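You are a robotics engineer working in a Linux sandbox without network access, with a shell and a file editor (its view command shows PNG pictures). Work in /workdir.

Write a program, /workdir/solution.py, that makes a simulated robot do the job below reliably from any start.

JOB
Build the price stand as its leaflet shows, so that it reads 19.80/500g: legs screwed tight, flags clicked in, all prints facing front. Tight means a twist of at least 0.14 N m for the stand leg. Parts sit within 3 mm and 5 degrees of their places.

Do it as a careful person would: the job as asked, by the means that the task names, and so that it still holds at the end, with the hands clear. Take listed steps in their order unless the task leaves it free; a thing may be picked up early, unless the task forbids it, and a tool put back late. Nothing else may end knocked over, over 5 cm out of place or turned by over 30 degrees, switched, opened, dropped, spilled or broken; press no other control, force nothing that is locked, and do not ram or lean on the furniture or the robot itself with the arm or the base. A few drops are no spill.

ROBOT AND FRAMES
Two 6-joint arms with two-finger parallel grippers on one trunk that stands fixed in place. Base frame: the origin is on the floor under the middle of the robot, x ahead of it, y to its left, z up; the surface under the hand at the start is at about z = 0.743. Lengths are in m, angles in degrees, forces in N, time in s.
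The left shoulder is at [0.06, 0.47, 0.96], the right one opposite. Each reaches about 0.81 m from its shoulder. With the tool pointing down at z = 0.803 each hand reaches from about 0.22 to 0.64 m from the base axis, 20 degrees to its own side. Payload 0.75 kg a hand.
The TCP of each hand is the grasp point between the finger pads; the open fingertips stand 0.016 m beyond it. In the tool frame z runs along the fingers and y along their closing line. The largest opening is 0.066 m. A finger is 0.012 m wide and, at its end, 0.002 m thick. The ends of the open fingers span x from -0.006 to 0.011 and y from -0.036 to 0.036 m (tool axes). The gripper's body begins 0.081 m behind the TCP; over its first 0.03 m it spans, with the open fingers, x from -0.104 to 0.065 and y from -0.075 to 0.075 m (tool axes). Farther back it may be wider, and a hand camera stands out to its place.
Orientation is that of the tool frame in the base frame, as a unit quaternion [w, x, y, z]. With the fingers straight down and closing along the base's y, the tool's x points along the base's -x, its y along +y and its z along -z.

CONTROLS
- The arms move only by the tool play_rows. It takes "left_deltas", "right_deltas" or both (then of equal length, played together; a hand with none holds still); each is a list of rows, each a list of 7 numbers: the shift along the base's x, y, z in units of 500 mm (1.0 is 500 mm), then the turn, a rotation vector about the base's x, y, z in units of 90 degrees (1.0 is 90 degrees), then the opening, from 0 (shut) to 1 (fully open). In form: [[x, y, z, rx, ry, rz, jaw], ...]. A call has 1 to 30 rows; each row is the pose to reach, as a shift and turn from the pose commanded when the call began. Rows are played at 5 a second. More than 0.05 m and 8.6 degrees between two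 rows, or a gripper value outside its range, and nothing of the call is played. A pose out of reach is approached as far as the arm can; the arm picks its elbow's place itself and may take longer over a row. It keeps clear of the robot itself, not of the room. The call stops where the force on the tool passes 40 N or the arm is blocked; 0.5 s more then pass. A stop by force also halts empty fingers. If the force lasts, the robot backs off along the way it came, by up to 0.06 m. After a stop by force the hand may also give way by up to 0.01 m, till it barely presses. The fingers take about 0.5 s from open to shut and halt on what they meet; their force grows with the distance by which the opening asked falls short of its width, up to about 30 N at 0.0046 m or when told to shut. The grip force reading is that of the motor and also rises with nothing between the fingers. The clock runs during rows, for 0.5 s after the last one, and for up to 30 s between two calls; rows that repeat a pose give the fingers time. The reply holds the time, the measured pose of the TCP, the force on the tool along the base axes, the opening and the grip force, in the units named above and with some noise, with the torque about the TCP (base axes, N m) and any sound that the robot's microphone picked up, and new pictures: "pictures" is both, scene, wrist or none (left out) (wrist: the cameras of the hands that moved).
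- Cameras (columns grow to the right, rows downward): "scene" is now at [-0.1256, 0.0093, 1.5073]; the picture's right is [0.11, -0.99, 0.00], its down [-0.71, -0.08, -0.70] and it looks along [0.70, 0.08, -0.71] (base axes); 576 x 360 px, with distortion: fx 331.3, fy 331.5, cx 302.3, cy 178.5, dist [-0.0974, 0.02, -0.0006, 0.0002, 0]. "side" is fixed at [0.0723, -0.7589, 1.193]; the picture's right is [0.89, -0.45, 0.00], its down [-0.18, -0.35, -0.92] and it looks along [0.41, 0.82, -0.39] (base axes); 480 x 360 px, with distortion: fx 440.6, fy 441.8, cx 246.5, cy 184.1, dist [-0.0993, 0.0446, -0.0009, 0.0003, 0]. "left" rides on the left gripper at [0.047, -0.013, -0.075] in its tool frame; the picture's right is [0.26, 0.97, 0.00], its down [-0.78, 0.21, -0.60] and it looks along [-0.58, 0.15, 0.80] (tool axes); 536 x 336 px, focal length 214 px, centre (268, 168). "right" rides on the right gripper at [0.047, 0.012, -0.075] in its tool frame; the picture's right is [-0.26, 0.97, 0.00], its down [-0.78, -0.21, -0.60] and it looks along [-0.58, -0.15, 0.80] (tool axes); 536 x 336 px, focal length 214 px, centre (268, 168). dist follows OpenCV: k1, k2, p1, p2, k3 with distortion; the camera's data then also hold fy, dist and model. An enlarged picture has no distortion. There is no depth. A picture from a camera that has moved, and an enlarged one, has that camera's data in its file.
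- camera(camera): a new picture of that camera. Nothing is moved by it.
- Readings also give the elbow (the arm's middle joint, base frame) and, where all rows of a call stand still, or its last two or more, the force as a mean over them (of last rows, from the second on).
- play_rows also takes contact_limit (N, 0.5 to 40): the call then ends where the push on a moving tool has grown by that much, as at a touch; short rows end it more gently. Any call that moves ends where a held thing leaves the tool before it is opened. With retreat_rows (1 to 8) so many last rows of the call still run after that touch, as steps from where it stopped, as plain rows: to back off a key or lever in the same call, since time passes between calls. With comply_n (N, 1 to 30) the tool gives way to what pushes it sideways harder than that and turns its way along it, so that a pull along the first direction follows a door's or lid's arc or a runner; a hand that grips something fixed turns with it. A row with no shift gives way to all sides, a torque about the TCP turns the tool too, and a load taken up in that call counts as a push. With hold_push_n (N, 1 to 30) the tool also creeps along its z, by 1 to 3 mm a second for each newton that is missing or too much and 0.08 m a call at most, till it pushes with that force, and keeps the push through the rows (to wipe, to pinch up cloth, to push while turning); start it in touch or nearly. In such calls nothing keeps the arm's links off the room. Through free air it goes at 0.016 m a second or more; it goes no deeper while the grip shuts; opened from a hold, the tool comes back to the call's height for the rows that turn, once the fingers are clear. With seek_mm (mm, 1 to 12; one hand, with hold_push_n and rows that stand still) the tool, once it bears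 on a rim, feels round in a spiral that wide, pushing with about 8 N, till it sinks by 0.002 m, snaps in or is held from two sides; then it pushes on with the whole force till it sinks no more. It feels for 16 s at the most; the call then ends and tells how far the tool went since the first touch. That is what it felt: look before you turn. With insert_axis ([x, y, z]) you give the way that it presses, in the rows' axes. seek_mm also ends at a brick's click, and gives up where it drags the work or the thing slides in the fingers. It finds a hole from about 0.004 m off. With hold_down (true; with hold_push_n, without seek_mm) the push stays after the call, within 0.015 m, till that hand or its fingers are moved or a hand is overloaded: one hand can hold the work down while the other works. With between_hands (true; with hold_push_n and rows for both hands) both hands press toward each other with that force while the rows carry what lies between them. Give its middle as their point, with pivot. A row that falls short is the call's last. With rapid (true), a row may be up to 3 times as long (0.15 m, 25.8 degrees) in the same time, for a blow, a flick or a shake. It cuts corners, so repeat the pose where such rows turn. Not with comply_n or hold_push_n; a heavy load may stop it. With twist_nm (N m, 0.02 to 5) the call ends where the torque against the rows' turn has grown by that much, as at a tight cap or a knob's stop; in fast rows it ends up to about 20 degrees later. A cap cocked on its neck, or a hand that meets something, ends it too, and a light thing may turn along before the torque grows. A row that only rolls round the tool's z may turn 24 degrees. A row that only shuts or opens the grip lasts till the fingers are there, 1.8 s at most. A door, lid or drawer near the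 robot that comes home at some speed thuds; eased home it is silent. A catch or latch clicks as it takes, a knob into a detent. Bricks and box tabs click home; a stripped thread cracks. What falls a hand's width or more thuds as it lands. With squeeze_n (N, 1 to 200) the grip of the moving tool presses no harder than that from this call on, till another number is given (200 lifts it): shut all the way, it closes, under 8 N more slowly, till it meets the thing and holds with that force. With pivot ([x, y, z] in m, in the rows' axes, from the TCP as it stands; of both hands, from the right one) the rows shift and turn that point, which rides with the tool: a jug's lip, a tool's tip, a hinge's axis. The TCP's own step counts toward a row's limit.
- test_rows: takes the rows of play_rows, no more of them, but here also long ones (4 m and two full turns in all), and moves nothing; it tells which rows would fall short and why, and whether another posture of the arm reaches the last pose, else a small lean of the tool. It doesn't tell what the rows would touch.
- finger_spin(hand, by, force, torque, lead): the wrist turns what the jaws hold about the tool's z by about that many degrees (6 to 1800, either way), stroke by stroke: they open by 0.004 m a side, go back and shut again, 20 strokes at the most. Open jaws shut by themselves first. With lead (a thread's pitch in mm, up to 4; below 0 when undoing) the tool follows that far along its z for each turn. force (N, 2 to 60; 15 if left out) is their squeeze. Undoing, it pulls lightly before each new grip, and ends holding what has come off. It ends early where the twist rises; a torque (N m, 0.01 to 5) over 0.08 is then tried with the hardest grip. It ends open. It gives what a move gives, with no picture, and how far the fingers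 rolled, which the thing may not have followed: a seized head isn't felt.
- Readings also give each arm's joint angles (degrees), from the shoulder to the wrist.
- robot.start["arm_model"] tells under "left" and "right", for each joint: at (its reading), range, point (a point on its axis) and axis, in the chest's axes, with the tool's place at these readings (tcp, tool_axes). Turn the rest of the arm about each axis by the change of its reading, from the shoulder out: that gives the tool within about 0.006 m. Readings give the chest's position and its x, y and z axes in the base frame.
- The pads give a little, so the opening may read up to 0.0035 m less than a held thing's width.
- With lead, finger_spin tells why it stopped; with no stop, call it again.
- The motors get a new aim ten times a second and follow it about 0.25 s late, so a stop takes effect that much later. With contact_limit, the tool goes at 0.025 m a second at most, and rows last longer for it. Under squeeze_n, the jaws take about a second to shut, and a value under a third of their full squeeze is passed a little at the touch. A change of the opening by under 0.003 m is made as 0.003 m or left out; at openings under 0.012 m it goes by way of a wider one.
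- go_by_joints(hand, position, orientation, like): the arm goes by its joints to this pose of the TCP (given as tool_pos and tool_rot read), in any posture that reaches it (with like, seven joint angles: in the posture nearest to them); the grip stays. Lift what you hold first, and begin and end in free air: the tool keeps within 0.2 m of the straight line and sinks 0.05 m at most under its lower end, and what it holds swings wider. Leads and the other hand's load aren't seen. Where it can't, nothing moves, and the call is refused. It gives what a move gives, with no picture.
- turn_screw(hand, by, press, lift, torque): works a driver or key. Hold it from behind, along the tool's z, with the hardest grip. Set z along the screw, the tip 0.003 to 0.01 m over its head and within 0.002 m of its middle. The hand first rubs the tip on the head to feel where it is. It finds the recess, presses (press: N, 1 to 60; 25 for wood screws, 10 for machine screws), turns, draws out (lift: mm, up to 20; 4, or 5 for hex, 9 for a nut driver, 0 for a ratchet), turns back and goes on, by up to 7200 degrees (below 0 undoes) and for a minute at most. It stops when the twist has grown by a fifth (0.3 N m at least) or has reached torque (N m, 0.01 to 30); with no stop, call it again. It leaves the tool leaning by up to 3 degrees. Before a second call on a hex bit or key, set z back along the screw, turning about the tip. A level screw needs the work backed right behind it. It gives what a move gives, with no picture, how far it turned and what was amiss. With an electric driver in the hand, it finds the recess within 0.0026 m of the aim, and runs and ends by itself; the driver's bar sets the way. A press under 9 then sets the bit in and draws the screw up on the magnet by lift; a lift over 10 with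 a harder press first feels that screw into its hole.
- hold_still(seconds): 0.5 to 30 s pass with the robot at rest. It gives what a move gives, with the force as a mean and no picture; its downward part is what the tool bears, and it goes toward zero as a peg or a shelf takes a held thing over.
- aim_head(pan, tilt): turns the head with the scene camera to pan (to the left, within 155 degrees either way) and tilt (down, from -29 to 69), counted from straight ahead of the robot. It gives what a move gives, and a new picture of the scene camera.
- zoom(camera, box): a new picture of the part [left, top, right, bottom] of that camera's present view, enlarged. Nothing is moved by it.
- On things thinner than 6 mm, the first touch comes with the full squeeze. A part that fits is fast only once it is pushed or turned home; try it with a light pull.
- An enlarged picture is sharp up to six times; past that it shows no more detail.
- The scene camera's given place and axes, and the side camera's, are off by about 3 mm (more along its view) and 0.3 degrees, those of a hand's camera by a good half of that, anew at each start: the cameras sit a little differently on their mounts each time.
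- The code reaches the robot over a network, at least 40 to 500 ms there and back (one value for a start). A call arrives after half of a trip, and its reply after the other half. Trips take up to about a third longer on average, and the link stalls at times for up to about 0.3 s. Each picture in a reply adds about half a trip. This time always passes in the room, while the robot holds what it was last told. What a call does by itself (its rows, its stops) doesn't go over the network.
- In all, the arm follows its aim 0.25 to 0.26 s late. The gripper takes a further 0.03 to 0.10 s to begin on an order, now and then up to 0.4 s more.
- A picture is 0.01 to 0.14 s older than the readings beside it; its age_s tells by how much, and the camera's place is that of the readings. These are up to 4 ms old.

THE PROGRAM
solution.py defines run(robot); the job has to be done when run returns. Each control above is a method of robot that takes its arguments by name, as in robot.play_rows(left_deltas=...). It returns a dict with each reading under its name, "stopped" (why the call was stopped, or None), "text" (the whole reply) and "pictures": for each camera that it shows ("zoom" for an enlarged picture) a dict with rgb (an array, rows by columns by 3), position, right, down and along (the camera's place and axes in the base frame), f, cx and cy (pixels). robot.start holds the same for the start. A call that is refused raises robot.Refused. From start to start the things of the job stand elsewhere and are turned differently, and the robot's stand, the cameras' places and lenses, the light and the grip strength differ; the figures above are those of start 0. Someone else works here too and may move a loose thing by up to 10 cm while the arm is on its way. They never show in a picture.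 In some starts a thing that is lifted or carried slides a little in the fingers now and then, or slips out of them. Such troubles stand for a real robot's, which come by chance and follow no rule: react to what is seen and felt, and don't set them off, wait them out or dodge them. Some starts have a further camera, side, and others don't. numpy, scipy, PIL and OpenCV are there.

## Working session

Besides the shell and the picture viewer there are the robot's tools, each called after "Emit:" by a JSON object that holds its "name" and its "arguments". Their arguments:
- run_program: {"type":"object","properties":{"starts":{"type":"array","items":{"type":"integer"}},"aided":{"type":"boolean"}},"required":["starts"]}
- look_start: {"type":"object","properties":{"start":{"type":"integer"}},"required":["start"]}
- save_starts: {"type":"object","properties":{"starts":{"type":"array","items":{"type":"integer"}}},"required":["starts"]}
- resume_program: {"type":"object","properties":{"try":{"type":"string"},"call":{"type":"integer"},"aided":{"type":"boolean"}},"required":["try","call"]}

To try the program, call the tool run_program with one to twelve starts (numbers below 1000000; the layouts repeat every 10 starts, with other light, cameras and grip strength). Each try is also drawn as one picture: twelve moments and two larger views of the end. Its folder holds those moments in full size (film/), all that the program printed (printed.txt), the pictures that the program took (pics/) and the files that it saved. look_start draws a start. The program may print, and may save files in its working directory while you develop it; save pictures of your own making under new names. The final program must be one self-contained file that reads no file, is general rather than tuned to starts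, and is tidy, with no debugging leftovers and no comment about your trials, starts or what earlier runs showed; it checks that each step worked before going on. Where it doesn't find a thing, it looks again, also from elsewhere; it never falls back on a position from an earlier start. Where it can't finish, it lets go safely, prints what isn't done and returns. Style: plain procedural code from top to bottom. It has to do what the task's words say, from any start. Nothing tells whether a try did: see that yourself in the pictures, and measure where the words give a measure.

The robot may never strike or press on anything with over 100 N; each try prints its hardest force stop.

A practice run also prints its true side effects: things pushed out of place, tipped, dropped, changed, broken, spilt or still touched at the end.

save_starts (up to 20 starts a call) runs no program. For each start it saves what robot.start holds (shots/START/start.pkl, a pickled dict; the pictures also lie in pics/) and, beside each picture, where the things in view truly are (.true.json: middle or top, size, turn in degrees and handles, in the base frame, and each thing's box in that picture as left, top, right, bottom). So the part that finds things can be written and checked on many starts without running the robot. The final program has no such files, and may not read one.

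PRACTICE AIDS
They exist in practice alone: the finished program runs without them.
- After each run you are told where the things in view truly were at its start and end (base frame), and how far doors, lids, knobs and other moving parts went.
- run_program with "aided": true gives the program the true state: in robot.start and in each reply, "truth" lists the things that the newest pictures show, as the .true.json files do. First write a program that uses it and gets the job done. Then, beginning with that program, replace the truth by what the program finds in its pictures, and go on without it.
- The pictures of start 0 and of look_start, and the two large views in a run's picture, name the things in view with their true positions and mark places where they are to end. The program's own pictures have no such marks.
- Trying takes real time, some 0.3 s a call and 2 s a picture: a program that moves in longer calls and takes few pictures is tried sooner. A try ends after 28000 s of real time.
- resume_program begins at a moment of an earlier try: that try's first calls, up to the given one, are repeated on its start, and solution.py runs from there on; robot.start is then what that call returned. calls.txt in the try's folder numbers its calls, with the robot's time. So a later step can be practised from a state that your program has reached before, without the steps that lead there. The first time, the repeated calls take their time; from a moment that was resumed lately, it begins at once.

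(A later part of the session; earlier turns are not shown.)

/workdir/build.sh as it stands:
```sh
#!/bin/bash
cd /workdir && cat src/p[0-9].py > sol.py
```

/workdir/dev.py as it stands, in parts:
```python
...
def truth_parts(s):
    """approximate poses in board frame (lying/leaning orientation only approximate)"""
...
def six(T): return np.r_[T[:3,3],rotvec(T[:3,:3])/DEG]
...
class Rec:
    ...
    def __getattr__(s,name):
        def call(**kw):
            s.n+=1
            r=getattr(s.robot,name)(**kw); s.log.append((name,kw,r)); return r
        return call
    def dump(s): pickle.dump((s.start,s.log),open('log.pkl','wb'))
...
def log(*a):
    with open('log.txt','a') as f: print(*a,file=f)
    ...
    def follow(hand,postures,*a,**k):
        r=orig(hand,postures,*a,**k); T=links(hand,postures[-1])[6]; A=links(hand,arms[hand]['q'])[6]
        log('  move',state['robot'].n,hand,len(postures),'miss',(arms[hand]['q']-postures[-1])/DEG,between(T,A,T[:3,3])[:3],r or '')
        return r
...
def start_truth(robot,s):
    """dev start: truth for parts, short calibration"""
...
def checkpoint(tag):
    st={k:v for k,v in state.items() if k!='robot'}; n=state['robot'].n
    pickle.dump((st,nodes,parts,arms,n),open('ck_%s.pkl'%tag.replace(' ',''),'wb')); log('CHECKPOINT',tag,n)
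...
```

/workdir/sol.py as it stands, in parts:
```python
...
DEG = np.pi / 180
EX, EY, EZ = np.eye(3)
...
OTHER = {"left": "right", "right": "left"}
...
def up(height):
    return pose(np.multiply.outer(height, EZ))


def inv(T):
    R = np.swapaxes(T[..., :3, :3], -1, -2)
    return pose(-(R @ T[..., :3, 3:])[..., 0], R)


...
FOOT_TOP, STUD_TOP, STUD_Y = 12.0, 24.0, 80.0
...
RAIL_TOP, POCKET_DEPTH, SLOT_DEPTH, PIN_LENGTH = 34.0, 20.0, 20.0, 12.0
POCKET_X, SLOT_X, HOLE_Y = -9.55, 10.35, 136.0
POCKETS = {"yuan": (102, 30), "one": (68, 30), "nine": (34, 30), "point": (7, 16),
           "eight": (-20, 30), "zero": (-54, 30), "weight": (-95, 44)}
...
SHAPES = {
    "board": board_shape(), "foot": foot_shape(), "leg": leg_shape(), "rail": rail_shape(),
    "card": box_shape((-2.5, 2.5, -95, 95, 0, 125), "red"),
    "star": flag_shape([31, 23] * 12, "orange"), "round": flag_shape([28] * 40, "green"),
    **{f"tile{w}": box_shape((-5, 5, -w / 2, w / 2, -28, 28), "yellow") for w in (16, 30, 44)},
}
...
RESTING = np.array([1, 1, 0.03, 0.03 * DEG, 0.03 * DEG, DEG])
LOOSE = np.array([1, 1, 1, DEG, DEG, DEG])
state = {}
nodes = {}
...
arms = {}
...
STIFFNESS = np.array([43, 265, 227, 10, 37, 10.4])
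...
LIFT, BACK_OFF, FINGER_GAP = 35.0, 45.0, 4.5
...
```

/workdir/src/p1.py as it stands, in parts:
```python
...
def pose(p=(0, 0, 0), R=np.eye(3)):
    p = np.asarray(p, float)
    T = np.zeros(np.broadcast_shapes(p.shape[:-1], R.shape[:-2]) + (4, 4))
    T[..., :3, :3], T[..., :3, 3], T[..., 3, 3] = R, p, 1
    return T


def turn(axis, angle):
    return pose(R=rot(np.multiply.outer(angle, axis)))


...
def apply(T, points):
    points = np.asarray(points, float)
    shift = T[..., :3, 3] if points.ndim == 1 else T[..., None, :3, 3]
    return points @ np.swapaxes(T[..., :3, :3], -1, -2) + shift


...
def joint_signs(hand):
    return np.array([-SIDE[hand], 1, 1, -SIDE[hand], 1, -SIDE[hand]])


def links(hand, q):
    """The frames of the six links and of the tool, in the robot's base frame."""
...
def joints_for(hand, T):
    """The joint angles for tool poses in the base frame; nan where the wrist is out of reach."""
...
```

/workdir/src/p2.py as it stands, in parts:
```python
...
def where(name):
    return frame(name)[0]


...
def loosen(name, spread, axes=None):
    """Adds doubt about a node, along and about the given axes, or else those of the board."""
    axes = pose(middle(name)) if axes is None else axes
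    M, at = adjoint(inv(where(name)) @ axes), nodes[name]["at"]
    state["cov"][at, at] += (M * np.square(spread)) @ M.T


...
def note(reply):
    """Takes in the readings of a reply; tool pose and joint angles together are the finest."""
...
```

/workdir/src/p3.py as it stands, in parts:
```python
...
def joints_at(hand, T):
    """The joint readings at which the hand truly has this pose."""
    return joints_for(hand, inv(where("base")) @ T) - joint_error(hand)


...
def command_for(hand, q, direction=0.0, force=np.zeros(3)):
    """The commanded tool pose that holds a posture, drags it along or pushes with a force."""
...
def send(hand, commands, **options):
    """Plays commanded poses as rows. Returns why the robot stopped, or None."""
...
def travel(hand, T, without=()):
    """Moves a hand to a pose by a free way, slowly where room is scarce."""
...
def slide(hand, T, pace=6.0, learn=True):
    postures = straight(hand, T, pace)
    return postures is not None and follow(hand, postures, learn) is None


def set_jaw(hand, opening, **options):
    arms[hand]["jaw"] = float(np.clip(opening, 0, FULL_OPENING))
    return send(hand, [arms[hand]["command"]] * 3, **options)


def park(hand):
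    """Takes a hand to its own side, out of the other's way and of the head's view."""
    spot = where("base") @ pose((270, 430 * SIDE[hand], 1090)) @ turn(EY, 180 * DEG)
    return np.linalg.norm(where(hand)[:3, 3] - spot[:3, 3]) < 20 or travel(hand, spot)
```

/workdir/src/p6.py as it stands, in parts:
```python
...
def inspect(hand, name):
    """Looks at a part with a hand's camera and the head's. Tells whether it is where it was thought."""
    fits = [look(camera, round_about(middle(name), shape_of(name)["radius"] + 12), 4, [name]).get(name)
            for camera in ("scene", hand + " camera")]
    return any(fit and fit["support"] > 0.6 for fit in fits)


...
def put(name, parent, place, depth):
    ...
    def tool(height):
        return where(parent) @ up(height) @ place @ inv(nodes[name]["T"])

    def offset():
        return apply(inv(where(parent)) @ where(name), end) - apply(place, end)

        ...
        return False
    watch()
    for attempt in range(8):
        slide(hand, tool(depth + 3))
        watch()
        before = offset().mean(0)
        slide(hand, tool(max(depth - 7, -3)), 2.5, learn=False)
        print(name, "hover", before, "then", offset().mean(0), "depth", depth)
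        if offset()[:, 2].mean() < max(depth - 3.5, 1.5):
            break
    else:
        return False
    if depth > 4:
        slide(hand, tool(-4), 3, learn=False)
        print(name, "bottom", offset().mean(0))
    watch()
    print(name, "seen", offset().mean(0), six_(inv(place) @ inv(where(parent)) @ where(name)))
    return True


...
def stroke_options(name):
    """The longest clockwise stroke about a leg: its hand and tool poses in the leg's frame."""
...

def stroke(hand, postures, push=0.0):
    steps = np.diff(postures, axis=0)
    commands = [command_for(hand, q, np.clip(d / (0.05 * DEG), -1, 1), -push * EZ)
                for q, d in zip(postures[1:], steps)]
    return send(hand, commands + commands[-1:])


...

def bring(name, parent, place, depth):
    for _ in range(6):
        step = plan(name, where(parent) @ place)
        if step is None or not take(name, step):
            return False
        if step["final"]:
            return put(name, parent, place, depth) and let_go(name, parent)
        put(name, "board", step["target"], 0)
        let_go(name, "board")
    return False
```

```bash
cd /workdir && python3 - <<'E'
p='src/p6.py'; s=open(p).read()
a=s.index("def stroke(hand"); b=s.index("def bring(")
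s=s[:a]+'''def stroke(hand, postures, push, **options):
    steps = np.diff(np.vstack([arms[hand]["q"], postures]), axis=0)
    commands = [command_for(hand, q, np.clip(d / (0.05 * DEG), -1, 1), -push * EZ)
                for q, d in zip(postures, steps)]
    return send(hand, commands + commands[-1:], **options)


def twist_on(hand):
    """The clockwise twist that a hand keeps up, by its torque reading and by its wrist's lag."""
    arm = arms[hand]
    replies = [note(state["robot"].hold_still(seconds=0.5)) for _ in range(2)]
    felt = -np.mean([reply[hand + "_moment"] for reply in replies], 0) @ links(hand, arm["q"])[6][:3, 2]
    lag = (joints_for(hand, arm["command"]) - joints_for(hand, command_for(hand, arm["q"])))[5]
    return felt, lag * joint_signs(hand)[5] * STIFFNESS[5]


def screw(name, stud):
    """Turns a leg down its stud till the fingers slip at a twist well over the one asked for."""
    hand, tools = stroke_options(name)
    park(OTHER[hand])

    def axis():
        return pose(apply(where("foot"), (0, stud, FOOT_TOP + 1)))

    arms[hand]["jaw"] = 18 + 2 * FINGER_GAP + 3
    if not travel(hand, axis() @ tools[0] @ up(-BACK_OFF)) or not inspect(hand, name):
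        return False
    tight = False
    for _ in range(14):
        slide(hand, axis() @ tools[0])
        postures = joints_at(hand, axis() @ tools @ inv(nodes[hand]["T"]))
        set_jaw(hand, 0)
        stopped = stroke(hand, postures[1:], 3, twist_nm=0.12)
        k = np.abs(postures[:, 5] - arms[hand]["q"][5]).argmin()
        print(name, "stroke", k, len(postures), arms[hand]["opening"], stopped, nodes[name]["T"][2, 3], twist_on(hand))
        if stopped:
            for more in range(2):
                q = joints_at(hand, axis() @ turn(EZ, -5 * DEG) @ inv(axis()) @ where(hand) @ inv(nodes[hand]["T"]))
                stroke(hand, np.array([q]), 3)
                print("  more", twist_on(hand), arms[hand]["opening"], (q - arms[hand]["q"]) / DEG)
            tight = True
        set_jaw(hand, 18 + 2 * FINGER_GAP + 3)
        loosen(name, LOOSE * (0.1, 0.1, 1.2, 0.3, 0.3, 0))
        loosen("foot", RESTING * 1.5)
        if not tight:
            follow(hand, postures[k::-1])
        else:
            slide(hand, where(hand) @ up(-BACK_OFF), 8)
        inspect(hand, name)
        if tight:
            break
    return tight


'''+s[b:]
s=s.replace('''        if offset()[:, 2].mean() < max(depth - 3.5, 1.5):
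            break
''','''        if offset()[:, 2].mean() < max(depth - 3.5, 1.5):
            break
        ring = [pose((r * np.cos(a), r * np.sin(a), 0)) @ tool(depth - 5)
                for r, a in zip(np.r_[np.linspace(0.5, 2.5, 16), 1, 0], np.arange(18) * np.pi / 4)]
        follow(hand, joints_at(hand, np.array(ring) @ inv(nodes[hand]["T"])), False)
        print(name, "wiggled", offset().mean(0))
        loosen(parent, RESTING * 0.5)
        if offset()[:, 2].mean() < max(depth - 3, 1.5):
            break
''')
open(p,'w').write(s)
p='dev.py'; s=open(p).read()
s=s.replace("r=getattr(s.robot,name)(**kw); s.log.append((name,kw,r)); return r","r=getattr(s.robot,name)(**kw); s.log.append((name,kw,{k:v for k,v in r.items() if k!='pictures'})); return r")
s+='''
def start_no():
    import os; return int(os.getcwd().split('start')[-1].split('_')[0])
'''
open(p,'w').write(s)
E
cat > solution.py <<'E'
import sys; sys.path.insert(0,'/workdir')
from dev import *
def run(robot):
    rec=start_truth(robot,start_no())
    try:
        for name,y in (('leg R',-80),('leg L',80)):
            ok=bring(name,'foot',pose((0,y,17.5)),6.5) and screw(name,y)
            print(name,ok, six(nodes[name]['T'])); checkpoint(name)
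            if not ok: return
        ok=bring('rail','foot',pose((0,0,62)),13); print('rail',ok,six(nodes['rail']['T'])); checkpoint('rail')
        for name in ('point','weight'):
            print(name,bring(name,'rail',pose((POCKET_X,POCKETS[name][0],RAIL_TOP-16+28)),16),six(nodes[name]['T'])); checkpoint(name)
        print('card',bring('card','rail',pose((SLOT_X,0,RAIL_TOP-16)),16),six(nodes['card']['T'])); checkpoint('card')
    finally: rec.dump()
E
./build.sh; ./py - <<'E'
from dev import *
for s in range(10):
    print(s,{n:(np.round(apply(T,SHAPES[k]['centre'])).tolist(), round(float(np.degrees(np.arccos(T[2,2]))))) for n,(k,T) in truth_parts(s).items() if n.startswith('leg') or n in('yuan','one','nine','eight','zero')})
E
```

```text
0 {'yuan': ([201.0, -173.0, -3.0], 90), 'one': ([-146.0, -6.0, 28.0], 0), 'nine': ([-73.0, -288.0, 20.0], 0), 'eight': ([144.0, 146.0, 28.0], 0), 'zero': ([170.0, -54.0, 20.0], 0), 'leg L': ([-101.0, 137.0, 11.0], 97), 'leg R': ([-100.0, -155.0, 31.0], 0)}
1 {'yuan': ([-41.0, -179.0, 28.0], 0), 'one': ([204.0, 222.0, -3.0], 90), 'nine': ([72.0, -178.0, 28.0], 0), 'eight': ([16.0, 276.0, 20.0], 0), 'zero': ([-147.0, -129.0, 28.0], 0), 'leg L': ([-96.0, 133.0, 11.0], 97), 'leg R': ([-86.0, -147.0, 11.0], 97)}
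2 {'yuan': ([-52.0, -285.0, 20.0], 0), 'one': ([128.0, 163.0, 28.0], 0), 'nine': ([-38.0, -165.0, 28.0], 0), 'eight': ([-176.0, -74.0, 17.0], 0), 'zero': ([18.0, -280.0, 20.0], 0), 'leg L': ([-126.0, 137.0, 11.0], 97), 'leg R': ([-111.0, -167.0, 11.0], 97)}
3 {'yuan': ([74.0, -310.0, 13.0], 45), 'one': ([-95.0, 288.0, 20.0], 0), 'nine': ([-152.0, -161.0, 28.0], 0), 'eight': ([-204.0, 143.0, -6.0], 90), 'zero': ([202.0, -198.0, -3.0], 90), 'leg L': ([-100.0, 155.0, 31.0], 0), 'leg R': ([-100.0, -155.0, 31.0], 0)}
4 {'yuan': ([-9.0, -162.0, 28.0], 0), 'one': ([31.0, 155.0, 28.0], 0), 'nine': ([148.0, -315.0, 10.0], 59), 'eight': ([-84.0, 280.0, 20.0], 0), 'zero': ([-79.0, -141.0, 28.0], 0), 'leg L': ([-100.0, 155.0, 31.0], 0), 'leg R': ([-82.0, -174.0, 12.0], 98)}<stdin>:3: RuntimeWarning: invalid value encountered in arccos
Traceback (most recent call last):
  File "<stdin>", line 3, in <module>
ValueError: cannot convert float NaN to integer
```

Emit:
{"name": "run_program", "arguments": {"starts": [3,2,7]}}

```text
start 3: the program crashed; ended at 648 s after 330 calls; force stops 0; side effects: price unit is still touched; picture: runs/012_start3/film.png
truly, at the start (base frame, m): tile rail middle [0.535, -0.01, 0.768], turned -90.0 degrees; yuan tile middle [0.529, -0.32, 0.764], turned 161.0 degrees; number one tile middle [0.36, 0.278, 0.771], turned -127.0 degrees; number nine tile middle [0.303, -0.171, 0.779], turned 91.0 degrees; point tile middle [0.571, -0.235, 0.78], turned -90.0 degrees; number eight tile middle [0.251, 0.133, 0.745], turned 91.0 degrees; number zero tile middle [0.657, -0.208, 0.748], turned -79.0 degrees; weight tile middle [0.455, 0.215, 0.78], turned -90.0 degrees; red name card middle [0.595, -0.01, 0.814], turned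 -90.0 degrees; stand leg middle [0.355, 0.145, 0.782], turned -90.0 degrees; stand leg middle [0.355, -0.165, 0.782], turned -90.0 degrees; orange star flag middle [0.33, 0.05, 0.832], turned -90.0 degrees; green round flag middle [0.33, -0.07, 0.831], turned -90.0 degrees; number three tile middle [0.397, 0.215, 0.78], turned -90.0 degrees; stand foot middle [0.43, -0.01, 0.763], turned -90.0 degrees; number five tile middle [0.339, -0.235, 0.78], turned -90.0 degrees
truly, at the end (base frame, m): tile rail middle [0.428, -0.009, 0.83], turned -90.0 degrees; yuan tile middle [0.529, -0.32, 0.764], turned 161.0 degrees; number one tile middle [0.36, 0.278, 0.771], turned -127.0 degrees; number nine tile middle [0.303, -0.171, 0.779], turned 91.0 degrees; point tile middle [0.57, -0.235, 0.78], turned -90.0 degrees; number eight tile middle [0.251, 0.133, 0.745], turned 91.0 degrees; number zero tile middle [0.657, -0.208, 0.748], turned -79.0 degrees; weight tile middle [0.322, -0.011, 0.779], turned -179.0 degrees; red name card middle [0.595, -0.01, 0.814], turned -90.0 degrees; stand leg middle [0.428, 0.07, 0.795], turned -67.0 degrees; stand leg middle [0.429, -0.09, 0.795], turned 142.0 degrees; orange star flag middle [0.33, 0.05, 0.832], turned -90.0 degrees; green round flag middle [0.33, -0.07, 0.831], turned -90.0 degrees; stand foot middle [0.429, -0.01, 0.763], turned -90.0 degrees; parts board middle [0.455, -0.01, 0.756], turned -90.0 degrees; clear divider middle [0.39, -0.36, 0.79], turned 0.0 degrees
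2.86]
rail hover [-0.45 -0.21 17.33] then [ 1.11 -2.67 10.19] depth 13
rail wiggled [-0.48  0.78 14.45]
rail hover [-0.5  -1.18 18.7 ] then [-0.35 -1.51 10.49] depth 13
rail wiggled [-0.04  0.89 13.91]
rail hover [ 2.81 -0.62 20.96] then [ 3.87 -1.23 12.42] depth 13
rail wiggled [ 1.66  0.1  13.44]
rail hover [ 0.25 -2.58 16.81] then [-0.89 -2.48  9.75] depth 13
STOP clock: 551.3 | left_tool_pos: [0.2738, 0.4214, 1.1002] | left_tool_rot: [-0.009, -0.008, 1.0, -0.028] | left_wrist_force: [0.2, -0.3, 0.2] | left_moment: [0.02, 0.03, -0.03] | left_gripper_width: 0.0303 | left_grasp_force: 0.1 | left_joint angles: [9.8, -25.7, 0.0, 107.3, 3.4, 98.8, 11.1] | left_elbow: [-0.0151, 0.4829, 1.2561] | right_tool_pos: [0.4059, -0.0059, 0.8746] | right_tool_rot: [-0.035, 0.686, 0.704, 0.179] | right_wrist_force: [-1.0, -0.9, -0.1] | right_moment: [0.18, -0.01, -0.01] | right_gripper_width: 0.0 | right_grasp_force: 25.8 | right_joint angles: [52.8, 36.4, 0.0, 74.1, 2.0, 48.5, 140.3] | right_elbow: [
rail wiggled [ 0.95 -0.49 11.68]
rail hover [ 2.04  0.4  26.85] then [ 3.17 -0.35 16.34] depth 13
rail wiggled [ 1.59  1.42 18.48]
rail hover [ 2.79 -1.23 20.8 ] then [ 1.2  -0.97 15.68] depth 13
rail wiggled [ 0.54 -1.17 15.23]
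rail hover [-1.31 -2.71  5.08] then [ 1.73 -1.28 12.66] depth 13
rail wiggled [-0.07  1.02 14.74]
rail False [-20.02   3.7   63.23 118.15 120.62  37.  ]
point width 0.0
point False [ -0.88   0.    31.73 122.05 122.05  10.68]
weight width 8.9
weight hover [2.49 2.59 2.04] then [1.31 0.54 1.64] depth 0
weight wiggled [ 1.27 -1.99  1.54]
Traceback (most recent call last):
  File "solution.py", line 12, in run
    print(name,bring(name,'rail',pose((POCKET_X,POCKETS[name][0],RAIL_TOP-16+28)),16),six(nodes[name]['T'])); checkpoint(name)
               ~~~~~^^^^^^^^^^^^^^^^^^^^^^^^^^^^^^^^^^^^^^^^^^^^^^^^^^^^^^^^^^^^^^^^^
  File "/workdir/sol.py", line 1434, in bring
    put(name, "board", step["target"], 0)
    ~~~^^^^^^^^^^^^^^^^^^^^^^^^^^^^^^^^^^
  File "/workdir/sol.py", line 1320, in put
    loosen(parent, RESTING * 0.5)
    ~~~~~~^^^^^^^^^^^^^^^^^^^^^^^
  File "/workdir/sol.py", line 405, in loosen
    M, at = adjoint(inv(where(name)) @ axes), nodes[name]["at"]
                                              ~~~~~^^^^^^
KeyError: 'board'

start 2: the program ran to its end; ended at 252 s after 134 calls; force stops 0; side effects: none; picture: runs/012_start2/film.png
truly, at the start (base frame, m): tile rail middle [0.535, 0.04, 0.768], turned -90.0 degrees; yuan tile middle [0.403, -0.245, 0.771], turned 63.0 degrees; number one tile middle [0.583, 0.203, 0.779], turned -119.0 degrees; number nine tile middle [0.417, -0.125, 0.779], turned -20.0 degrees; point tile middle [0.571, -0.185, 0.78], turned -90.0 degrees; number eight tile middle [0.279, -0.034, 0.768], turned 90.0 degrees; number zero tile middle [0.473, -0.24, 0.771], turned -164.0 degrees; weight tile middle [0.455, 0.265, 0.78], turned -90.0 degrees; red name card middle [0.595, 0.04, 0.814], turned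 -90.0 degrees; stand leg middle [0.329, 0.177, 0.762], turned -153.0 degrees; stand leg middle [0.344, -0.127, 0.762], turned -84.0 degrees; orange star flag middle [0.33, 0.1, 0.832], turned -90.0 degrees; green round flag middle [0.33, -0.02, 0.831], turned -90.0 degrees; number five tile middle [0.339, -0.185, 0.78], turned -90.0 degrees; clear divider middle [0.39, -0.31, 0.79], turned 0.0 degrees; stand foot middle [0.43, 0.04, 0.763], turned -90.0 degrees
truly, at the end (base frame, m): tile rail middle [0.535, 0.04, 0.768], turned -90.0 degrees; yuan tile middle [0.403, -0.245, 0.771], turned 63.0 degrees; number one tile middle [0.583, 0.203, 0.779], turned -119.0 degrees; number nine tile middle [0.443, -0.1, 0.756], turned -57.0 degrees; point tile middle [0.571, -0.185, 0.78], turned -90.0 degrees; number eight tile middle [0.279, -0.034, 0.768], turned 90.0 degrees; number zero tile middle [0.473, -0.24, 0.771], turned -164.0 degrees; weight tile middle [0.455, 0.265, 0.78], turned -90.0 degrees; red name card middle [0.595, 0.04, 0.814], turned -90.0 degrees; stand leg middle [0.329, 0.176, 0.762], turned -152.0 degrees; stand leg middle [0.426, -0.042, 0.795], turned -37.0 degrees; orange star flag middle [0.33, 0.1, 0.832], turned -90.0 degrees; green round flag middle [0.33, -0.02, 0.831], turned -90.0 degrees; number three tile middle [0.397, 0.265, 0.78], turned -90.0 degrees; stand foot middle [0.428, 0.038, 0.763], turned -91.0 degrees; parts board middle [0.455, 0.04, 0.756], turned -90.0 degrees
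leg R width 16.5
leg R hover [ 2.61 -3.96  8.09] then [ 4.28 -1.65  6.83] depth 6.5
leg R wiggled [ 3.11 -0.4   7.1 ]
leg R hover [0.41 2.1  9.11] then [-0.11 -0.05 -0.1 ] depth 6.5
leg R bottom [ 0.08  0.05 -0.1 ]
leg R seen [ 1.24 -2.19  0.02] [-2.52  0.03  0.02 -0.19 -0.06  0.31]
leg R stroke 32 33 16.5 None 17.014452660677087 (np.float64(0.07144070051540989), np.float64(0.11368240464868472))
leg R stroke 32 33 16.5 None 16.40633175835074 (np.float64(0.05823678855951293), np.float64(0.120563125554391))
leg R stroke 32 33 16.5 None 15.410688916694363 (np.float64(0.030991943792342973), np.float64(0.05936424403743956))
leg R stroke 32 33 16.5 None 14.609702980552344 (np.float64(0.05600628117927928), np.float64(0.11638180710401862))
leg R stroke 32 33 16.5 None 13.650540134535051 (np.float64(0.061410405268306045), np.float64(0.07624877776010379))
leg R stroke 32 33 16.5 None 12.915336915740658 (np.float64(0.23229662242470933), np.float64(0.25135791418837317))
STOP clock: 227.2 | left_tool_pos: [0.271, 0.4315, 1.0898] | left_tool_rot: [0.001, 0.036, 0.999, 0.008] | left_wrist_force: [0.8, 0.1, -0.3] | left_moment: [0.05, -0.01, -0.03] | left_gripper_width: 0.066 | left_grasp_force: 0.1 | left_joint angles: [11.2, -27.1, 0.0, 110.3, -0.9, 96.8, 7.0] | left_elbow: [-0.0221, 0.4863, 1.254] | right_tool_pos: [0.425, -0.0401, 0.8122] | right_tool_rot: [0.004, 0.902, -0.432, 0.015] | right_wrist_force: [-1.3, -0.5, 0.5] | right_moment: [0.05, -0.03, -0.23] | right_gripper_width: 0.0162 | right_grasp_force: 32.6 | right_joint angles: [50.3, 52.9, 0.0, 52.9, -1.8, 74.3, -78.1] | right_elbow: [
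leg R stroke 2 33 16.2 stopped in row 3 (right hand): the torque grew by the amount asked; the commanded pose is now the measured one 12.044607122888326 (np.float64(-0.23240425357332048), np.float64(0.01966099273343751))
  more (np.float64(0.29390715384760063), np.float64(0.6119746093870992)) 16.2 [-0.01 -0.01  0.02 -0.04 -0.12  3.21]
  more (np.float64(0.32189479976644786), np.float64(0.6432788894612465)) 16.2 [-0.01 -0.05  0.13 -0.01 -0.15  3.38]
leg R True [ -0.06 -80.26  11.72   0.29   0.29 120.86]
leg L False [-140.23  165.39   14.97   52.16   86.1   -46.18]

start 7: the program crashed; ended at 307 s after 179 calls; force stops 0; side effects: none; picture: runs/012_start7/film.png
truly, at the start (base frame, m): tile rail middle [0.561, -0.051, 0.769], turned -91.0 degrees; yuan tile middle [0.475, -0.328, 0.771], turned 34.0 degrees; number one tile middle [0.612, 0.135, 0.78], turned 32.0 degrees; number nine tile middle [0.348, -0.069, 0.779], turned 88.0 degrees; point tile middle [0.621, -0.265, 0.781], turned -90.0 degrees; number eight tile middle [0.5, 0.132, 0.779], turned -10.0 degrees; number zero tile middle [0.588, -0.337, 0.771], turned 17.0 degrees; weight tile middle [0.505, 0.185, 0.78], turned -90.0 degrees; red name card middle [0.645, -0.04, 0.815], turned -90.0 degrees; stand leg middle [0.393, 0.122, 0.762], turned 94.0 degrees; stand leg middle [0.405, -0.195, 0.783], turned -90.0 degrees; orange star flag middle [0.38, 0.02, 0.833], turned -90.0 degrees; green round flag middle [0.38, -0.1, 0.831], turned -90.0 degrees; number three tile middle [0.447, 0.185, 0.78], turned -90.0 degrees; number five tile middle [0.389, -0.265, 0.78], turned -90.0 degrees; clear divider middle [0.44, -0.41, 0.79], turned 0.0 degrees
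truly, at the end (base frame, m): tile rail middle [0.56, -0.05, 0.768], turned -90.0 degrees; yuan tile middle [0.475, -0.328, 0.771], turned 34.0 degrees; number one tile middle [0.611, 0.136, 0.78], turned 32.0 degrees; number nine tile middle [0.348, -0.069, 0.779], turned 88.0 degrees; point tile middle [0.621, -0.264, 0.78], turned -90.0 degrees; number eight tile middle [0.499, 0.133, 0.78], turned -10.0 degrees; number zero tile middle [0.588, -0.337, 0.771], turned 17.0 degrees; weight tile middle [0.504, 0.186, 0.781], turned -90.0 degrees; red name card middle [0.644, -0.04, 0.815], turned -90.0 degrees; stand leg middle [0.506, 0.029, 0.8], turned 136.0 degrees; stand leg middle [0.482, -0.124, 0.795], turned -20.0 degrees; orange star flag middle [0.38, 0.02, 0.833], turned -90.0 degrees; green round flag middle [0.38, -0.099, 0.831], turned -90.0 degrees; stand foot middle [0.489, -0.044, 0.763], turned -95.0 degrees; parts board middle [0.505, -0.039, 0.756], turned -90.0 degrees; number three tile middle [0.446, 0.186, 0.781], turned -90.0 degrees
t_gripper_width: 0.0 | left_grasp_force: 25.2 | left_joint angles: [48.7, 66.8, 0.0, 26.5, -5.4, 87.2, 73.4] | left_elbow: [0.258, 0.2449, 1.023] | right_tool_pos: [0.2729, -0.4275, 1.0995] | right_tool_rot: [-0.01, -0.018, 1.0, 0.006] | right_wrist_force: [-0.5, -0.1, -0.1] | right_mean force: [0.1, -0.14, 0.15] | right_moment: [0.02, 0.01, -0.02] | right_gripper_width: 0.0304 | right_grasp_force: 0.0 | right
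leg L stroke 20 21 0.0 None 16.989992192875487 (np.float64(0.027660319778355695), np.float64(0.37392726646812274))
  r = _umath_linalg.det(a, signature=signature)
Traceback (most recent call last):
  File "solution.py", line 7, in run
    ok=bring(name,'foot',pose((0,y,17.5)),6.5) and screw(name,y)
                                                   ~~~~~^^^^^^^^
  File "/workdir/sol.py", line 1405, in screw
    stopped = stroke(hand, postures[1:], 3, twist_nm=0.12)
  File "/workdir/sol.py", line 1377, in stroke
    return send(hand, commands + commands[-1:], **options)
  File "/workdir/sol.py", line 992, in send
    d = between(last, commands[0], last[:3, 3])
  File "/workdir/sol.py", line 68, in between
    return np.concatenate([apply(M, centre) - centre, rotvec(M[..., :3, :3])], -1)
                                                      ~~~~~~^^^^^^^^^^^^^^^^
  File "/workdir/sol.py", line 30, in rotvec
    return Rotation.from_matrix(R.reshape(-1, 3, 3)).as_rotvec().reshape(R.shape[:-2] + (3,))
           ~~~~~~~~~~~~~~~~~~~~^^^^^^^^^^^^^^^^^^^^^
  File "scipy/spatial/transform/_rotation.pyx", line 1159, in scipy.spatial.transform._rotation.Rotation.from_matrix
numpy.linalg.LinAlgError: SVD did not converge
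```

```bash
cd /workdir && grep -v STOP runs/012_start3/printed.txt | sed 's/np.float64//g' | cut -c1-200 | head -50; echo; grep -v STOP runs/012_start7/printed.txt | sed 's/np.float64//g' | cut -c1-200 | head -32; ./py - <<'E'
from dev import *
for s in (3,7):
  st,lg=pickle.load(open('runs/012_start%d/log.pkl'%s,'rb'))
  print(s,[(i+1,r['stopped']) for i,(n,kw,r) in enumerate(lg) if r.get('stopped')])
E
```

```text
leg R width 16.6
leg R hover [1.08 0.17 9.17] then [-0.54 -0.35  0.48] depth 6.5
leg R bottom [-0.01  0.19 -0.36]
leg R seen [-0.01  0.27 -0.05] [-0.23 -0.14 -0.05  0.04  0.09  0.03]
leg R stroke 32 33 16.299999999999997 None 17.12883180417612 ((0.02353644114574351), (0.0817888863523926))
leg R stroke 32 33 16.299999999999997 None 16.74028526624852 ((0.046186256998756475), (0.0789088558145231))
leg R stroke 32 33 16.299999999999997 None 15.808184316899071 ((0.016879926003723872), (0.04418514180233757))
leg R stroke 32 33 16.299999999999997 None 15.146222728022908 ((0.009849403235093906), (0.04252454816272895))
leg R stroke 32 33 16.299999999999997 None 14.369793221267049 ((0.00042478468695157884), (0.012140788453342922))
leg R stroke 32 33 16.299999999999997 None 13.481399184569138 ((0.06562419196334744), (0.09992437692722404))
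leg R stroke 2 33 16.299999999999997 stopped in row 3 (right hand): the torque grew by the amount asked; the commanded pose is now the measured one 12.669752949738486 ((-0.2164227290616692), (0.031517
  more ((0.30276348575854034), (0.6161555036302232)) 16.299999999999997 [-0.02 -0.18  0.37 -0.01 -0.51  3.2 ]
  more ((0.29007047757167), (0.6177422717742544)) 16.299999999999997 [-0.04 -0.22  0.43  0.07 -0.56  3.21]
leg R True [  -0.12  -79.95   12.5     0.45   -0.27 -119.68]
leg L width 16.6
leg L hover [-0.29  0.54 11.4 ] then [-0.11 -0.3   0.48] depth 6.5
leg L bottom [ 0.16 -0.47  0.26]
leg L seen [ 0.42 -0.79  0.22] [-0.47 -0.76  0.22 -0.39  0.05  0.08]
leg L stroke 32 33 16.6 None 17.446993010783043 ((0.06126132585332291), (0.13544778301902413))
leg L stroke 32 33 16.6 None 17.215027569386645 ((0.07659214012435873), (0.06517831166087866))
leg L stroke 32 33 16.6 None 16.53682868466213 ((0.06861086722615745), (0.14294545499641362))
leg L stroke 32 33 16.6 None 15.844461826999176 ((0.03141109740196025), (0.0875600899242972))
leg L stroke 32 33 16.6 None 14.998716022235852 ((0.06793652805662502), (0.09942966723763842))
leg L stroke 32 33 16.6 None 14.281238809001444 ((0.060992014283965466), (0.10937003722166061))
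leg L stroke 7 33 16.299999999999997 stopped in row 8 (left hand): the torque grew by the amount asked; the commanded pose is now the measured one 13.517163860008843 ((-0.1925718221861451), (0.0333396
  more ((0.3019860316669396), (0.49352849016963934)) 16.299999999999997 [ 0.02  0.01 -0.01 -0.07  0.01 -2.53]
  more ((0.25241481460852344), (0.4894095797625919)) 16.299999999999997 [ 0.    0.02 -0.04 -0.    0.08 -2.51]
leg L True [-0.   80.16 12.47  0.17 -0.42 60.51]
rail width 3.7
rail hover [ 1.38  1.71 26.52] then [-0.34  1.58 13.38] depth 13
rail wiggled [-1.36  0.11 12.86]
rail hover [-0.45 -0.21 17.33] then [ 1.11 -2.67 10.19] depth 13
rail wiggled [-0.48  0.78 14.45]
rail hover [-0.5  -1.18 18.7 ] then [-0.35 -1.51 10.49] depth 13
rail wiggled [-0.04  0.89 13.91]
rail hover [ 2.81 -0.62 20.96] then [ 3.87 -1.23 12.42] depth 13
rail wiggled [ 1.66  0.1  13.44]
rail hover [ 0.25 -2.58 16.81] then [-0.89 -2.48  9.75] depth 13
rail wiggled [ 0.95 -0.49 11.68]
rail hover [ 2.04  0.4  26.85] then [ 3.17 -0.35 16.34] depth 13
rail wiggled [ 1.59  1.42 18.48]
rail hover [ 2.79 -1.23 20.8 ] then [ 1.2  -0.97 15.68] depth 13
rail wiggled [ 0.54 -1.17 15.23]
rail hover [-1.31 -2.71  5.08] then [ 1.73 -1.28 12.66] depth 13
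rail wiggled [-0.07  1.02 14.74]
rail False [-20.02   3.7   63.23 118.15 120.62  37.  ]
point width 0.0
point False [ -0.88   0.    31.73 122.05 122.05  10.68]
weight width 8.9
weight hover [2.49 2.59 2.04] then [1.31 0.54 1.64] depth 0

leg R width 16.6
leg R hover [-0.48 -1.37  9.64] then [ 0.18  0.15 -0.1 ] depth 6.5
leg R bottom [ 0.47  0.21 -0.18]
leg R seen [ 0.07 -0.02  0.06] [-0.   -0.07  0.06 -0.18 -0.17  0.15]
leg R stroke 32 33 16.400000000000002 None 17.91827028476427 ((0.007777495815556916), (0.09148543286142825))
leg R stroke 32 33 16.400000000000002 None 16.76331642185125 ((0.07265227110730219), (0.08605987991065511))
leg R stroke 32 33 16.400000000000002 None 15.83527569671608 ((0.08794886346158944), (0.09443857761560359))
leg R stroke 32 33 16.400000000000002 None 14.959239657833725 ((0.04175945892250969), (0.0920088981925499))
leg R stroke 32 33 16.400000000000002 None 14.100384503120038 ((0.04733025220076905), (0.09687950289963147))
leg R stroke 31 33 16.400000000000002 stopped in row 12 (right hand): the torque grew by the amount asked; the commanded pose is now the measured one 13.477303126447424 ((-0.12402634567795238), (0.027
  more ((0.2626992625550348), (0.4916304007609366)) 16.400000000000002 [-0.01  0.08 -0.1   0.03  0.1   2.63]
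  more ((0.22516583583620398), (0.32694836030889685)) 16.400000000000002 [-0.18 -0.   -0.02  0.35 -0.11  1.72]
leg R True [ -0.11 -80.15  12.45  -0.13  -0.04  75.27]
leg L width 16.5
leg L hover [ 0.46 11.65  7.04] then [1.04 8.36 6.85] depth 6.5
leg L wiggled [2.65 9.16 5.97]
leg L hover [-2.46  6.9   7.18] then [1.52 9.16 6.87] depth 6.5
leg L wiggled [0.73 7.99 6.29]
leg L hover [-2.52  4.68 10.14] then [0.46 4.84 7.29] depth 6.5
leg L wiggled [0.72 6.91 6.75]
leg L hover [-3.69  4.93  9.52] then [1.17 2.72 7.07] depth 6.5
leg L wiggled [-1.36  7.39  8.98]
leg L hover [-3.26  4.8  12.  ] then [-1.97  2.39  0.75] depth 6.5
leg L bottom [-3.06  8.02  1.02]
leg L seen [ 0.19 -0.05 -0.53] [ 0.1   0.17 -0.53  0.11 -0.62  0.52]
leg L stroke 20 21 0.0 None 16.989992192875487 ((0.027660319778355695), (0.37392726646812274))
numpy/linalg/_linalg.py:2431: RuntimeWarning: invalid value encountered in det
  r = _umath_linalg.det(a, signature=signature)
Traceback (most recent call last):
3 [(114, 'stopped in row 3 (right hand): the torque grew by the amount asked; the commanded pose is now the measured one'), (227, 'stopped in row 8 (left hand): the torque grew by the amount asked; the commanded pose is now the measured one'), (281, 'stopped in row 1 (right hand): the held thing left the tool; the commanded pose is now the measured one')]
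7 [(103, 'stopped in row 12 (right hand): the torque grew by the amount asked; the commanded pose is now the measured one'), (159, 'stopped in row 5 (left hand): the held thing left the tool; the commanded pose is now the measured one'), (171, 'stopped in row 3 (left hand): the held thing left the tool; the commanded pose is now the measured one')]
```

View /workdir/runs/012_start3/film.png

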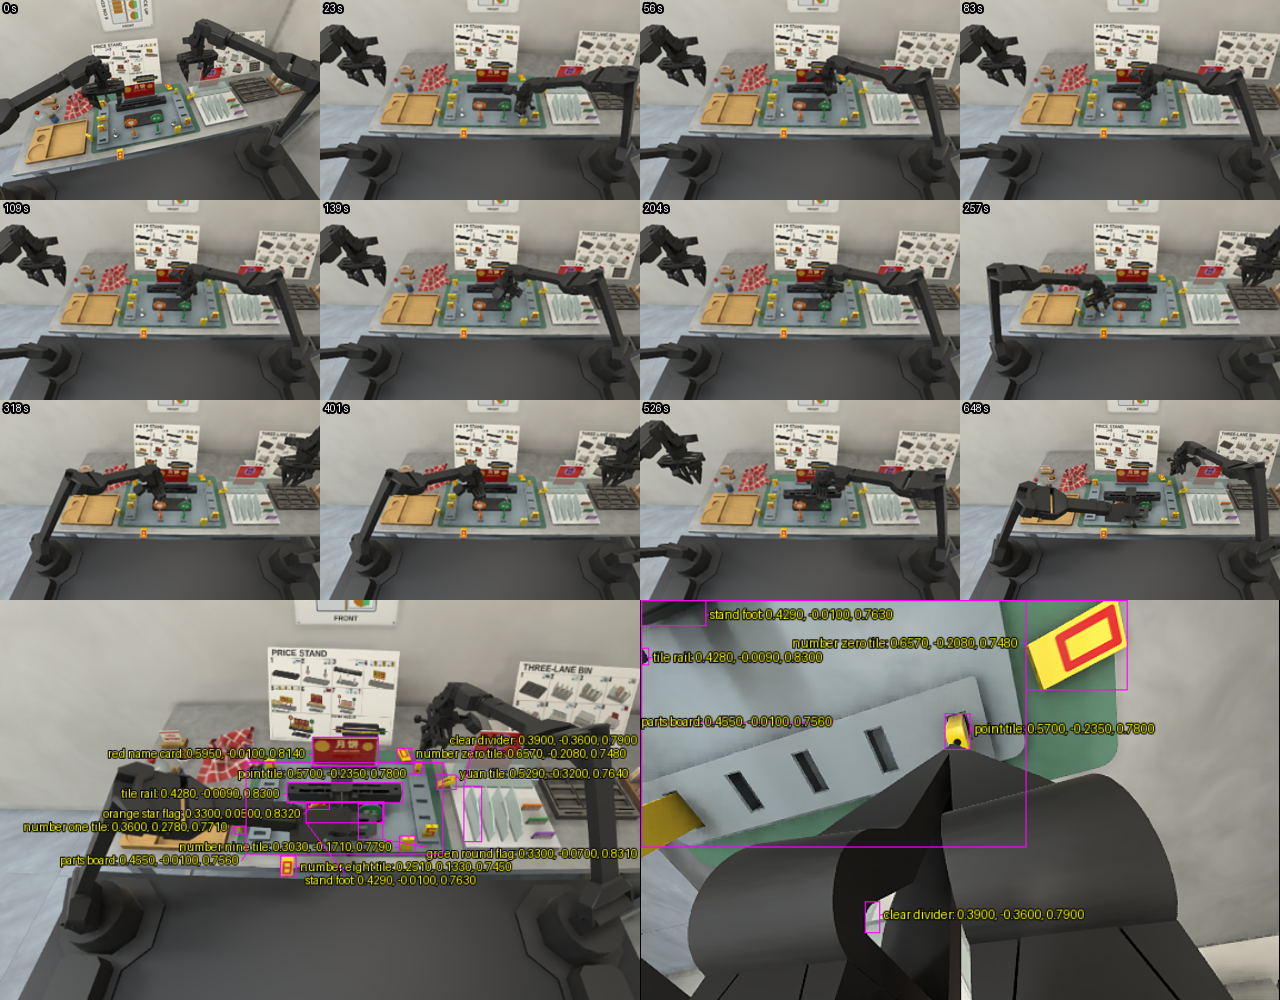

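```bash
cd /workdir && awk '/CHECKPOINT leg L/{f=1} f' runs/012_start3/log.txt | head -24 | cut -c1-190; echo; awk '/CHECKPOINT leg R/{f=1} f' runs/012_start7/log.txt | cut -c1-170| head -60
```

```text
CHECKPOINT leg L 239
  move 240 left 12 miss [-0.4   1.77 -3.17  1.42  2.17  0.89] [ 4.84 -4.21 10.  ] 
  move 241 right 15 miss [-0.2   1.05 -3.8   1.32  4.52 -2.78] [0.96 2.18 5.75] 
  look 242 scene 0.85mm/px board 0.96/0 foot 1.00/0 card 0.97/4 star 0.86/0 round 0.87/0 leg L 0.89/0 leg R 0.86/0 weight 0.77/0 three 1.00/0 seven 0.75/0 point 0.86/0 rail 0.98/0
  look 243 right camera 0.70mm/px board 0.97/2 foot 0.94/1 leg L 1.00/8 point 0.85/0 rail 0.80/2
  move 244 right 6 miss [-0.4   0.99 -4.24  1.57  4.28 -3.07] [4.14 2.67 9.44] 
  look 245 scene 0.85mm/px board 0.98/0 foot 0.99/5 card 0.99/0 star 0.87/0 round 0.88/0 leg L 0.89/0 leg R 0.90/0 weight 0.78/0 three 1.00/0 seven 0.81/0 rail 0.96/0
  look 246 right camera 0.59mm/px board 0.99/1 foot 0.96/4 rail 0.71/2
  move 247 right 4 miss [-0.25  0.57 -3.89  1.09  4.15 -2.72] [ 3.48  2.81 12.04] 
  look 248 scene 0.85mm/px board 0.98/0 foot 0.99/0 card 0.99/0 star 0.87/0 round 0.86/0 leg L 0.89/0 leg R 0.86/0 weight 0.80/0 three 0.97/0 seven 0.81/0 rail 0.94/0
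  look 249 right camera 0.54mm/px board 1.00/0 foot 0.96/2 rail 0.72/1
  move 251 right 6 miss [-0.28  1.92 -4.53  0.64  4.34 -1.87] [2.27 0.14 1.17] 
  look 252 scene 0.87mm/px board 0.92/0 foot 1.00/0 card 1.00/0 star 0.92/0 round 0.97/0 leg L 0.89/0 leg R 0.87/0 weight 0.86/0 three 0.94/0 seven 0.82/0 rail 0.95/25
  look 253 right camera 0.55mm/px board 0.79/0 foot 0.96/4 card 0.91/1 leg L 0.99/3 rail 0.82/17
  move 254 right 6 miss [-0.39 -0.18 -2.37  1.21  3.08 -2.56] [ 2.61  1.14 12.1 ] 
  look 255 scene 0.61mm/px board 0.93/0 foot 0.99/0 card 1.00/0 star 0.89/0 round 0.90/0 leg L 0.93/0 leg R 0.84/0 rail 0.94/3
  look 256 right camera 0.56mm/px board 0.90/0 foot 1.00/0 card 0.68/0 star 0.52/0 zero 0.28/0 rail 0.89/0
  move 257 right 5 miss [-0.42 -0.19 -2.13  1.81  2.96 -3.21] [ 2.02  1.07 10.45] 
  look 258 scene 0.60mm/px board 0.90/0 foot 0.99/0 card 1.00/0 star 0.86/0 round 0.85/0 leg L 0.88/0 leg R 0.73/0 rail 0.95/3
  look 259 right camera 0.56mm/px board 0.89/2 foot 1.00/0 card 0.64/0 star 0.50/0 zero 0.23/0 rail 0.97/0
  move 260 right 9 miss [-0.26 -0.07 -1.79  1.63  2.66 -3.35] [0.56 1.13 7.51] 
  move 261 right 18 miss [-0.13  0.02 -1.49  1.11  2.58 -2.47] [-0.43  0.1   5.  ] 
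  move 262 right 1 miss [-0.19  0.33 -1.39  1.26  2.43 -2.75] [-0.67 -0.52  1.44] 
  look 263 scene 0.60mm/px board 0.96/0 foot 0.98/0 card 1.00/0 star 0.85/0 round 0.81/0 leg R 0.89/0 rail 0.95/0

CHECKPOINT leg R 115
  move 116 right 14 miss [-0.67  1.83 -3.31  1.38  2.46 -0.96] [ 4.51  3.1  10.26] 
  move 118 left 26 miss [-1.92 -2.12  0.04  2.55  0.92  1.38] [10.67 12.31 13.68] 
  look 119 scene 0.79mm/px board 0.82/2 rail 1.00/0 foot 1.00/0 star 0.81/0 round 1.00/0 weight 0.84/1 nine 1.00/0 eight 0.99/2 three 0.89/1 leg L 0.63/1
  look 120 left camera 0.28mm/px board 0.90/6 foot 0.93/4 leg L 0.82/25
  move 121 left 6 miss [-0.81 -1.13  0.09  2.43  0.19  0.94] [5.85 8.94 6.69] 
  look 122 scene 0.79mm/px board 0.77/1 rail 1.00/0 foot 1.00/13 star 0.80/0 round 0.97/0 weight 0.84/1 nine 1.00/0 eight 1.00/1 three 0.91/0 leg L 0.88/11
  look 123 left camera 0.30mm/px board 0.71/7 foot 0.91/1 leg L 0.87/3
  move 124 left 4 miss [-0.32 -1.13  0.37  2.93  0.01 -0.43] [2.48 9.09 5.22] 
  look 125 scene 0.79mm/px board 0.80/1 rail 1.00/0 foot 1.00/1 star 0.81/0 round 0.97/0 weight 0.84/0 nine 1.00/0 eight 1.00/0 three 0.93/0 leg L 0.80/6
  look 126 left camera 0.31mm/px board 0.52/3 foot 0.91/1 leg L 0.88/2
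  move 128 left 6 miss [-0.53 -0.59 -0.29  2.86 -0.22  0.22] [3.42 7.65 1.95] 
  look 129 scene 0.76mm/px board 0.75/0 rail 1.00/0 foot 1.00/1 star 0.82/0 weight 0.84/0 one 1.00/2 nine 1.00/0 eight 1.00/0 three 0.91/0 leg L 0.86/10
  look 130 left camera 0.33mm/px board 0.82/4 rail 0.93/1 foot 0.97/1 eight 1.00/0 three 0.95/3 leg L 0.87/10
  move 132 left 30 miss [-2.27  1.53 -2.18  1.97  5.5  -0.33] [ 2.98 12.69 -3.38] 
  look 133 scene 0.62mm/px board 0.94/1 rail 0.99/0 foot 0.99/0 card 0.96/1 star 0.78/0 round 0.77/1 leg R 0.85/2 weight 0.97/1 nine 0.93/0 eight 1.00/2 three 0.77/2 leg 
  look 134 left camera 0.27mm/px board 0.89/4 rail 0.98/15 foot 0.92/4 round 1.00/1 leg L 0.86/3
  move 135 left 4 miss [-2.09  1.48 -2.45  1.37  5.18  0.23] [ 4.32 11.03 -1.56] 
  look 136 scene 0.63mm/px board 0.98/0 rail 1.00/0 foot 0.99/0 star 0.78/0 round 0.75/0 leg R 0.81/1 weight 0.97/0 nine 0.96/1 eight 0.99/4 three 0.79/1 leg L 0.96/0
  look 137 left camera 0.24mm/px board 0.85/1 rail 0.90/1 foot 0.91/1 leg L 0.89/2
  move 138 left 6 miss [-1.74  0.23 -1.87  1.3   4.69  0.06] [3.47 8.19 7.99] 
  move 139 left 18 miss [-1.9   0.74 -2.27  1.3   4.74  0.09] [5.2  8.96 5.12] 
  move 140 left 2 miss [-1.85  1.4  -2.22  1.44  4.98 -0.17] [ 2.43  9.69 -1.89] 
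  look 141 scene 0.63mm/px board 0.98/0 rail 0.99/0 foot 1.00/0 star 0.79/0 round 0.79/0 leg R 0.81/1 weight 0.97/0 nine 0.98/1 eight 0.99/3 three 0.79/1 leg L 0.97/2
  look 142 left camera 0.25mm/px board 0.80/6 rail 0.87/2 foot 0.88/0 leg L 0.87/2
  move 143 left 6 miss [-1.77 -0.   -1.47  1.9   4.19 -0.62] [3.52 9.01 7.76] 
  move 144 left 18 miss [-1.67  0.3  -1.55  2.06  3.97 -0.89] [3.11 7.86 5.42] 
  move 145 left 2 miss [-1.43  0.72 -1.42  1.82  4.29 -0.81] [-0.79  8.04 -0.03] 
  look 146 scene 0.63mm/px board 0.97/0 rail 0.99/0 foot 1.00/0 star 0.79/0 round 0.78/0 leg R 0.83/0 weight 0.93/0 nine 0.98/1 eight 0.99/3 three 0.77/1 leg L 0.92/3
  look 147 left camera 0.25mm/px rail 0.94/3 foot 0.89/0 leg L 0.90/3
  move 148 left 6 miss [-1.39  0.38 -2.33  2.25  4.26 -0.63] [2.59 4.65 8.65] 
  move 149 left 18 miss [-1.49  0.16 -1.35  2.2   3.3  -0.51] [2.84 6.86 5.88] 
  move 150 left 2 miss [-1.15  0.69 -1.3   2.01  3.54 -0.68] [-1.36  6.15 -0.14] 
  look 151 scene 0.62mm/px board 0.97/0 rail 0.99/0 foot 1.00/1 star 0.81/0 round 0.79/0 leg R 0.81/0 weight 0.96/1 nine 0.98/0 eight 1.00/3 three 0.75/1 leg L 0.76/5
  look 152 left camera 0.25mm/px rail 0.94/4 foot 0.95/0 leg L 0.88/1
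  move 153 left 5 miss [-1.13  0.23 -1.87  2.14  2.97 -0.69] [2.94 2.82 8.06] 
  move 154 left 18 miss [-1.25 -0.27 -1.05  1.87  3.39 -0.35] [0.66 7.02 8.07] 
  move 155 left 2 miss [-0.98  0.06 -0.63  1.81  2.76 -0.56] [-1.63  5.9   2.65] 
  look 156 scene 0.62mm/px board 0.97/0 rail 0.84/0 foot 0.99/3 star 0.82/0 round 0.82/0 leg R 0.87/0 weight 0.92/2 nine 0.98/0 eight 0.99/3 three 0.79/2 seven 0.77/4 leg
  look 157 left camera 0.25mm/px rail 0.97/3 foot 0.95/0 leg L 0.91/0
  move 158 left 6 miss [-0.64  0.59 -1.46  1.43  2.45 -0.3 ] [-0.35  2.01  1.66] 
  move 159 left 2 miss [-1.06 -0.31 -0.54  1.58  3.05 -0.15] [-1.11  7.37  5.55] stopped in row 5 (left hand): the held thing left the tool; the commanded pose is now the
  look 160 scene 0.63mm/px board 0.93/0 rail 0.81/0 foot 0.99/2 star 0.77/0 round 0.85/0 leg R 0.81/4 weight 0.91/3 nine 0.98/0 eight 0.97/4 three 0.80/2 leg L 0.84/8
  look 161 left camera 0.25mm/px rail 1.00/0 foot 0.91/1 leg L 0.90/2
  move 164 left 6 miss [ 1.48 -1.11  0.51 -1.71 -1.17 -0.21] [-4.52 -8.46  7.91] 
  look 165 scene 0.79mm/px board 0.85/0 rail 0.94/0 foot 0.99/0 card 1.00/0 star 0.87/0 round 0.89/0 leg R 0.77/0 weight 0.82/0 nine 1.00/0 eight 0.99/0 three 0.76/1 seve
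  look 166 left camera 0.29mm/px board 1.00/1 rail 0.97/11 foot 0.97/0 leg L 0.86/4
  move 167 left 16 miss [ 2.24  4.16 -9.36 -2.82  4.92 -7.52] [ -7.23 -12.46   6.35] 
  look 168 scene 0.79mm/px board 0.93/0 rail 0.96/0 foot 0.99/2 star 0.87/0 round 0.88/0 leg R 0.82/0 nine 1.00/0 eight 0.98/0 three 0.87/4 leg L 0.90/2
  look 169 left camera 0.27mm/px board 1.00/0 rail 0.99/5 foot 0.97/8 eight 0.96/2 leg L 0.88/8
  move 170 left 10 miss [ 1.96  2.48 -2.46 -2.56  1.19 -6.41] [ -8.95  -7.31 -12.37] 
  move 176 left 21 miss [ 1.6  -0.42  0.2  -1.88 -1.2   0.45] [ -4.24 -10.55   3.87] 
  look 177 scene 0.80mm/px board 0.93/0 rail 0.94/0 foot 0.97/9 star 0.89/0 round 0.89/0 leg R 0.81/0 nine 1.00/0 eight 0.98/0 three 0.86/0 leg L 0.33/0
  look 178 left camera 0.26mm/px board 0.94/5 rail 0.85/19 foot 1.00/10 one 1.00/0 leg L 0.43/4
```

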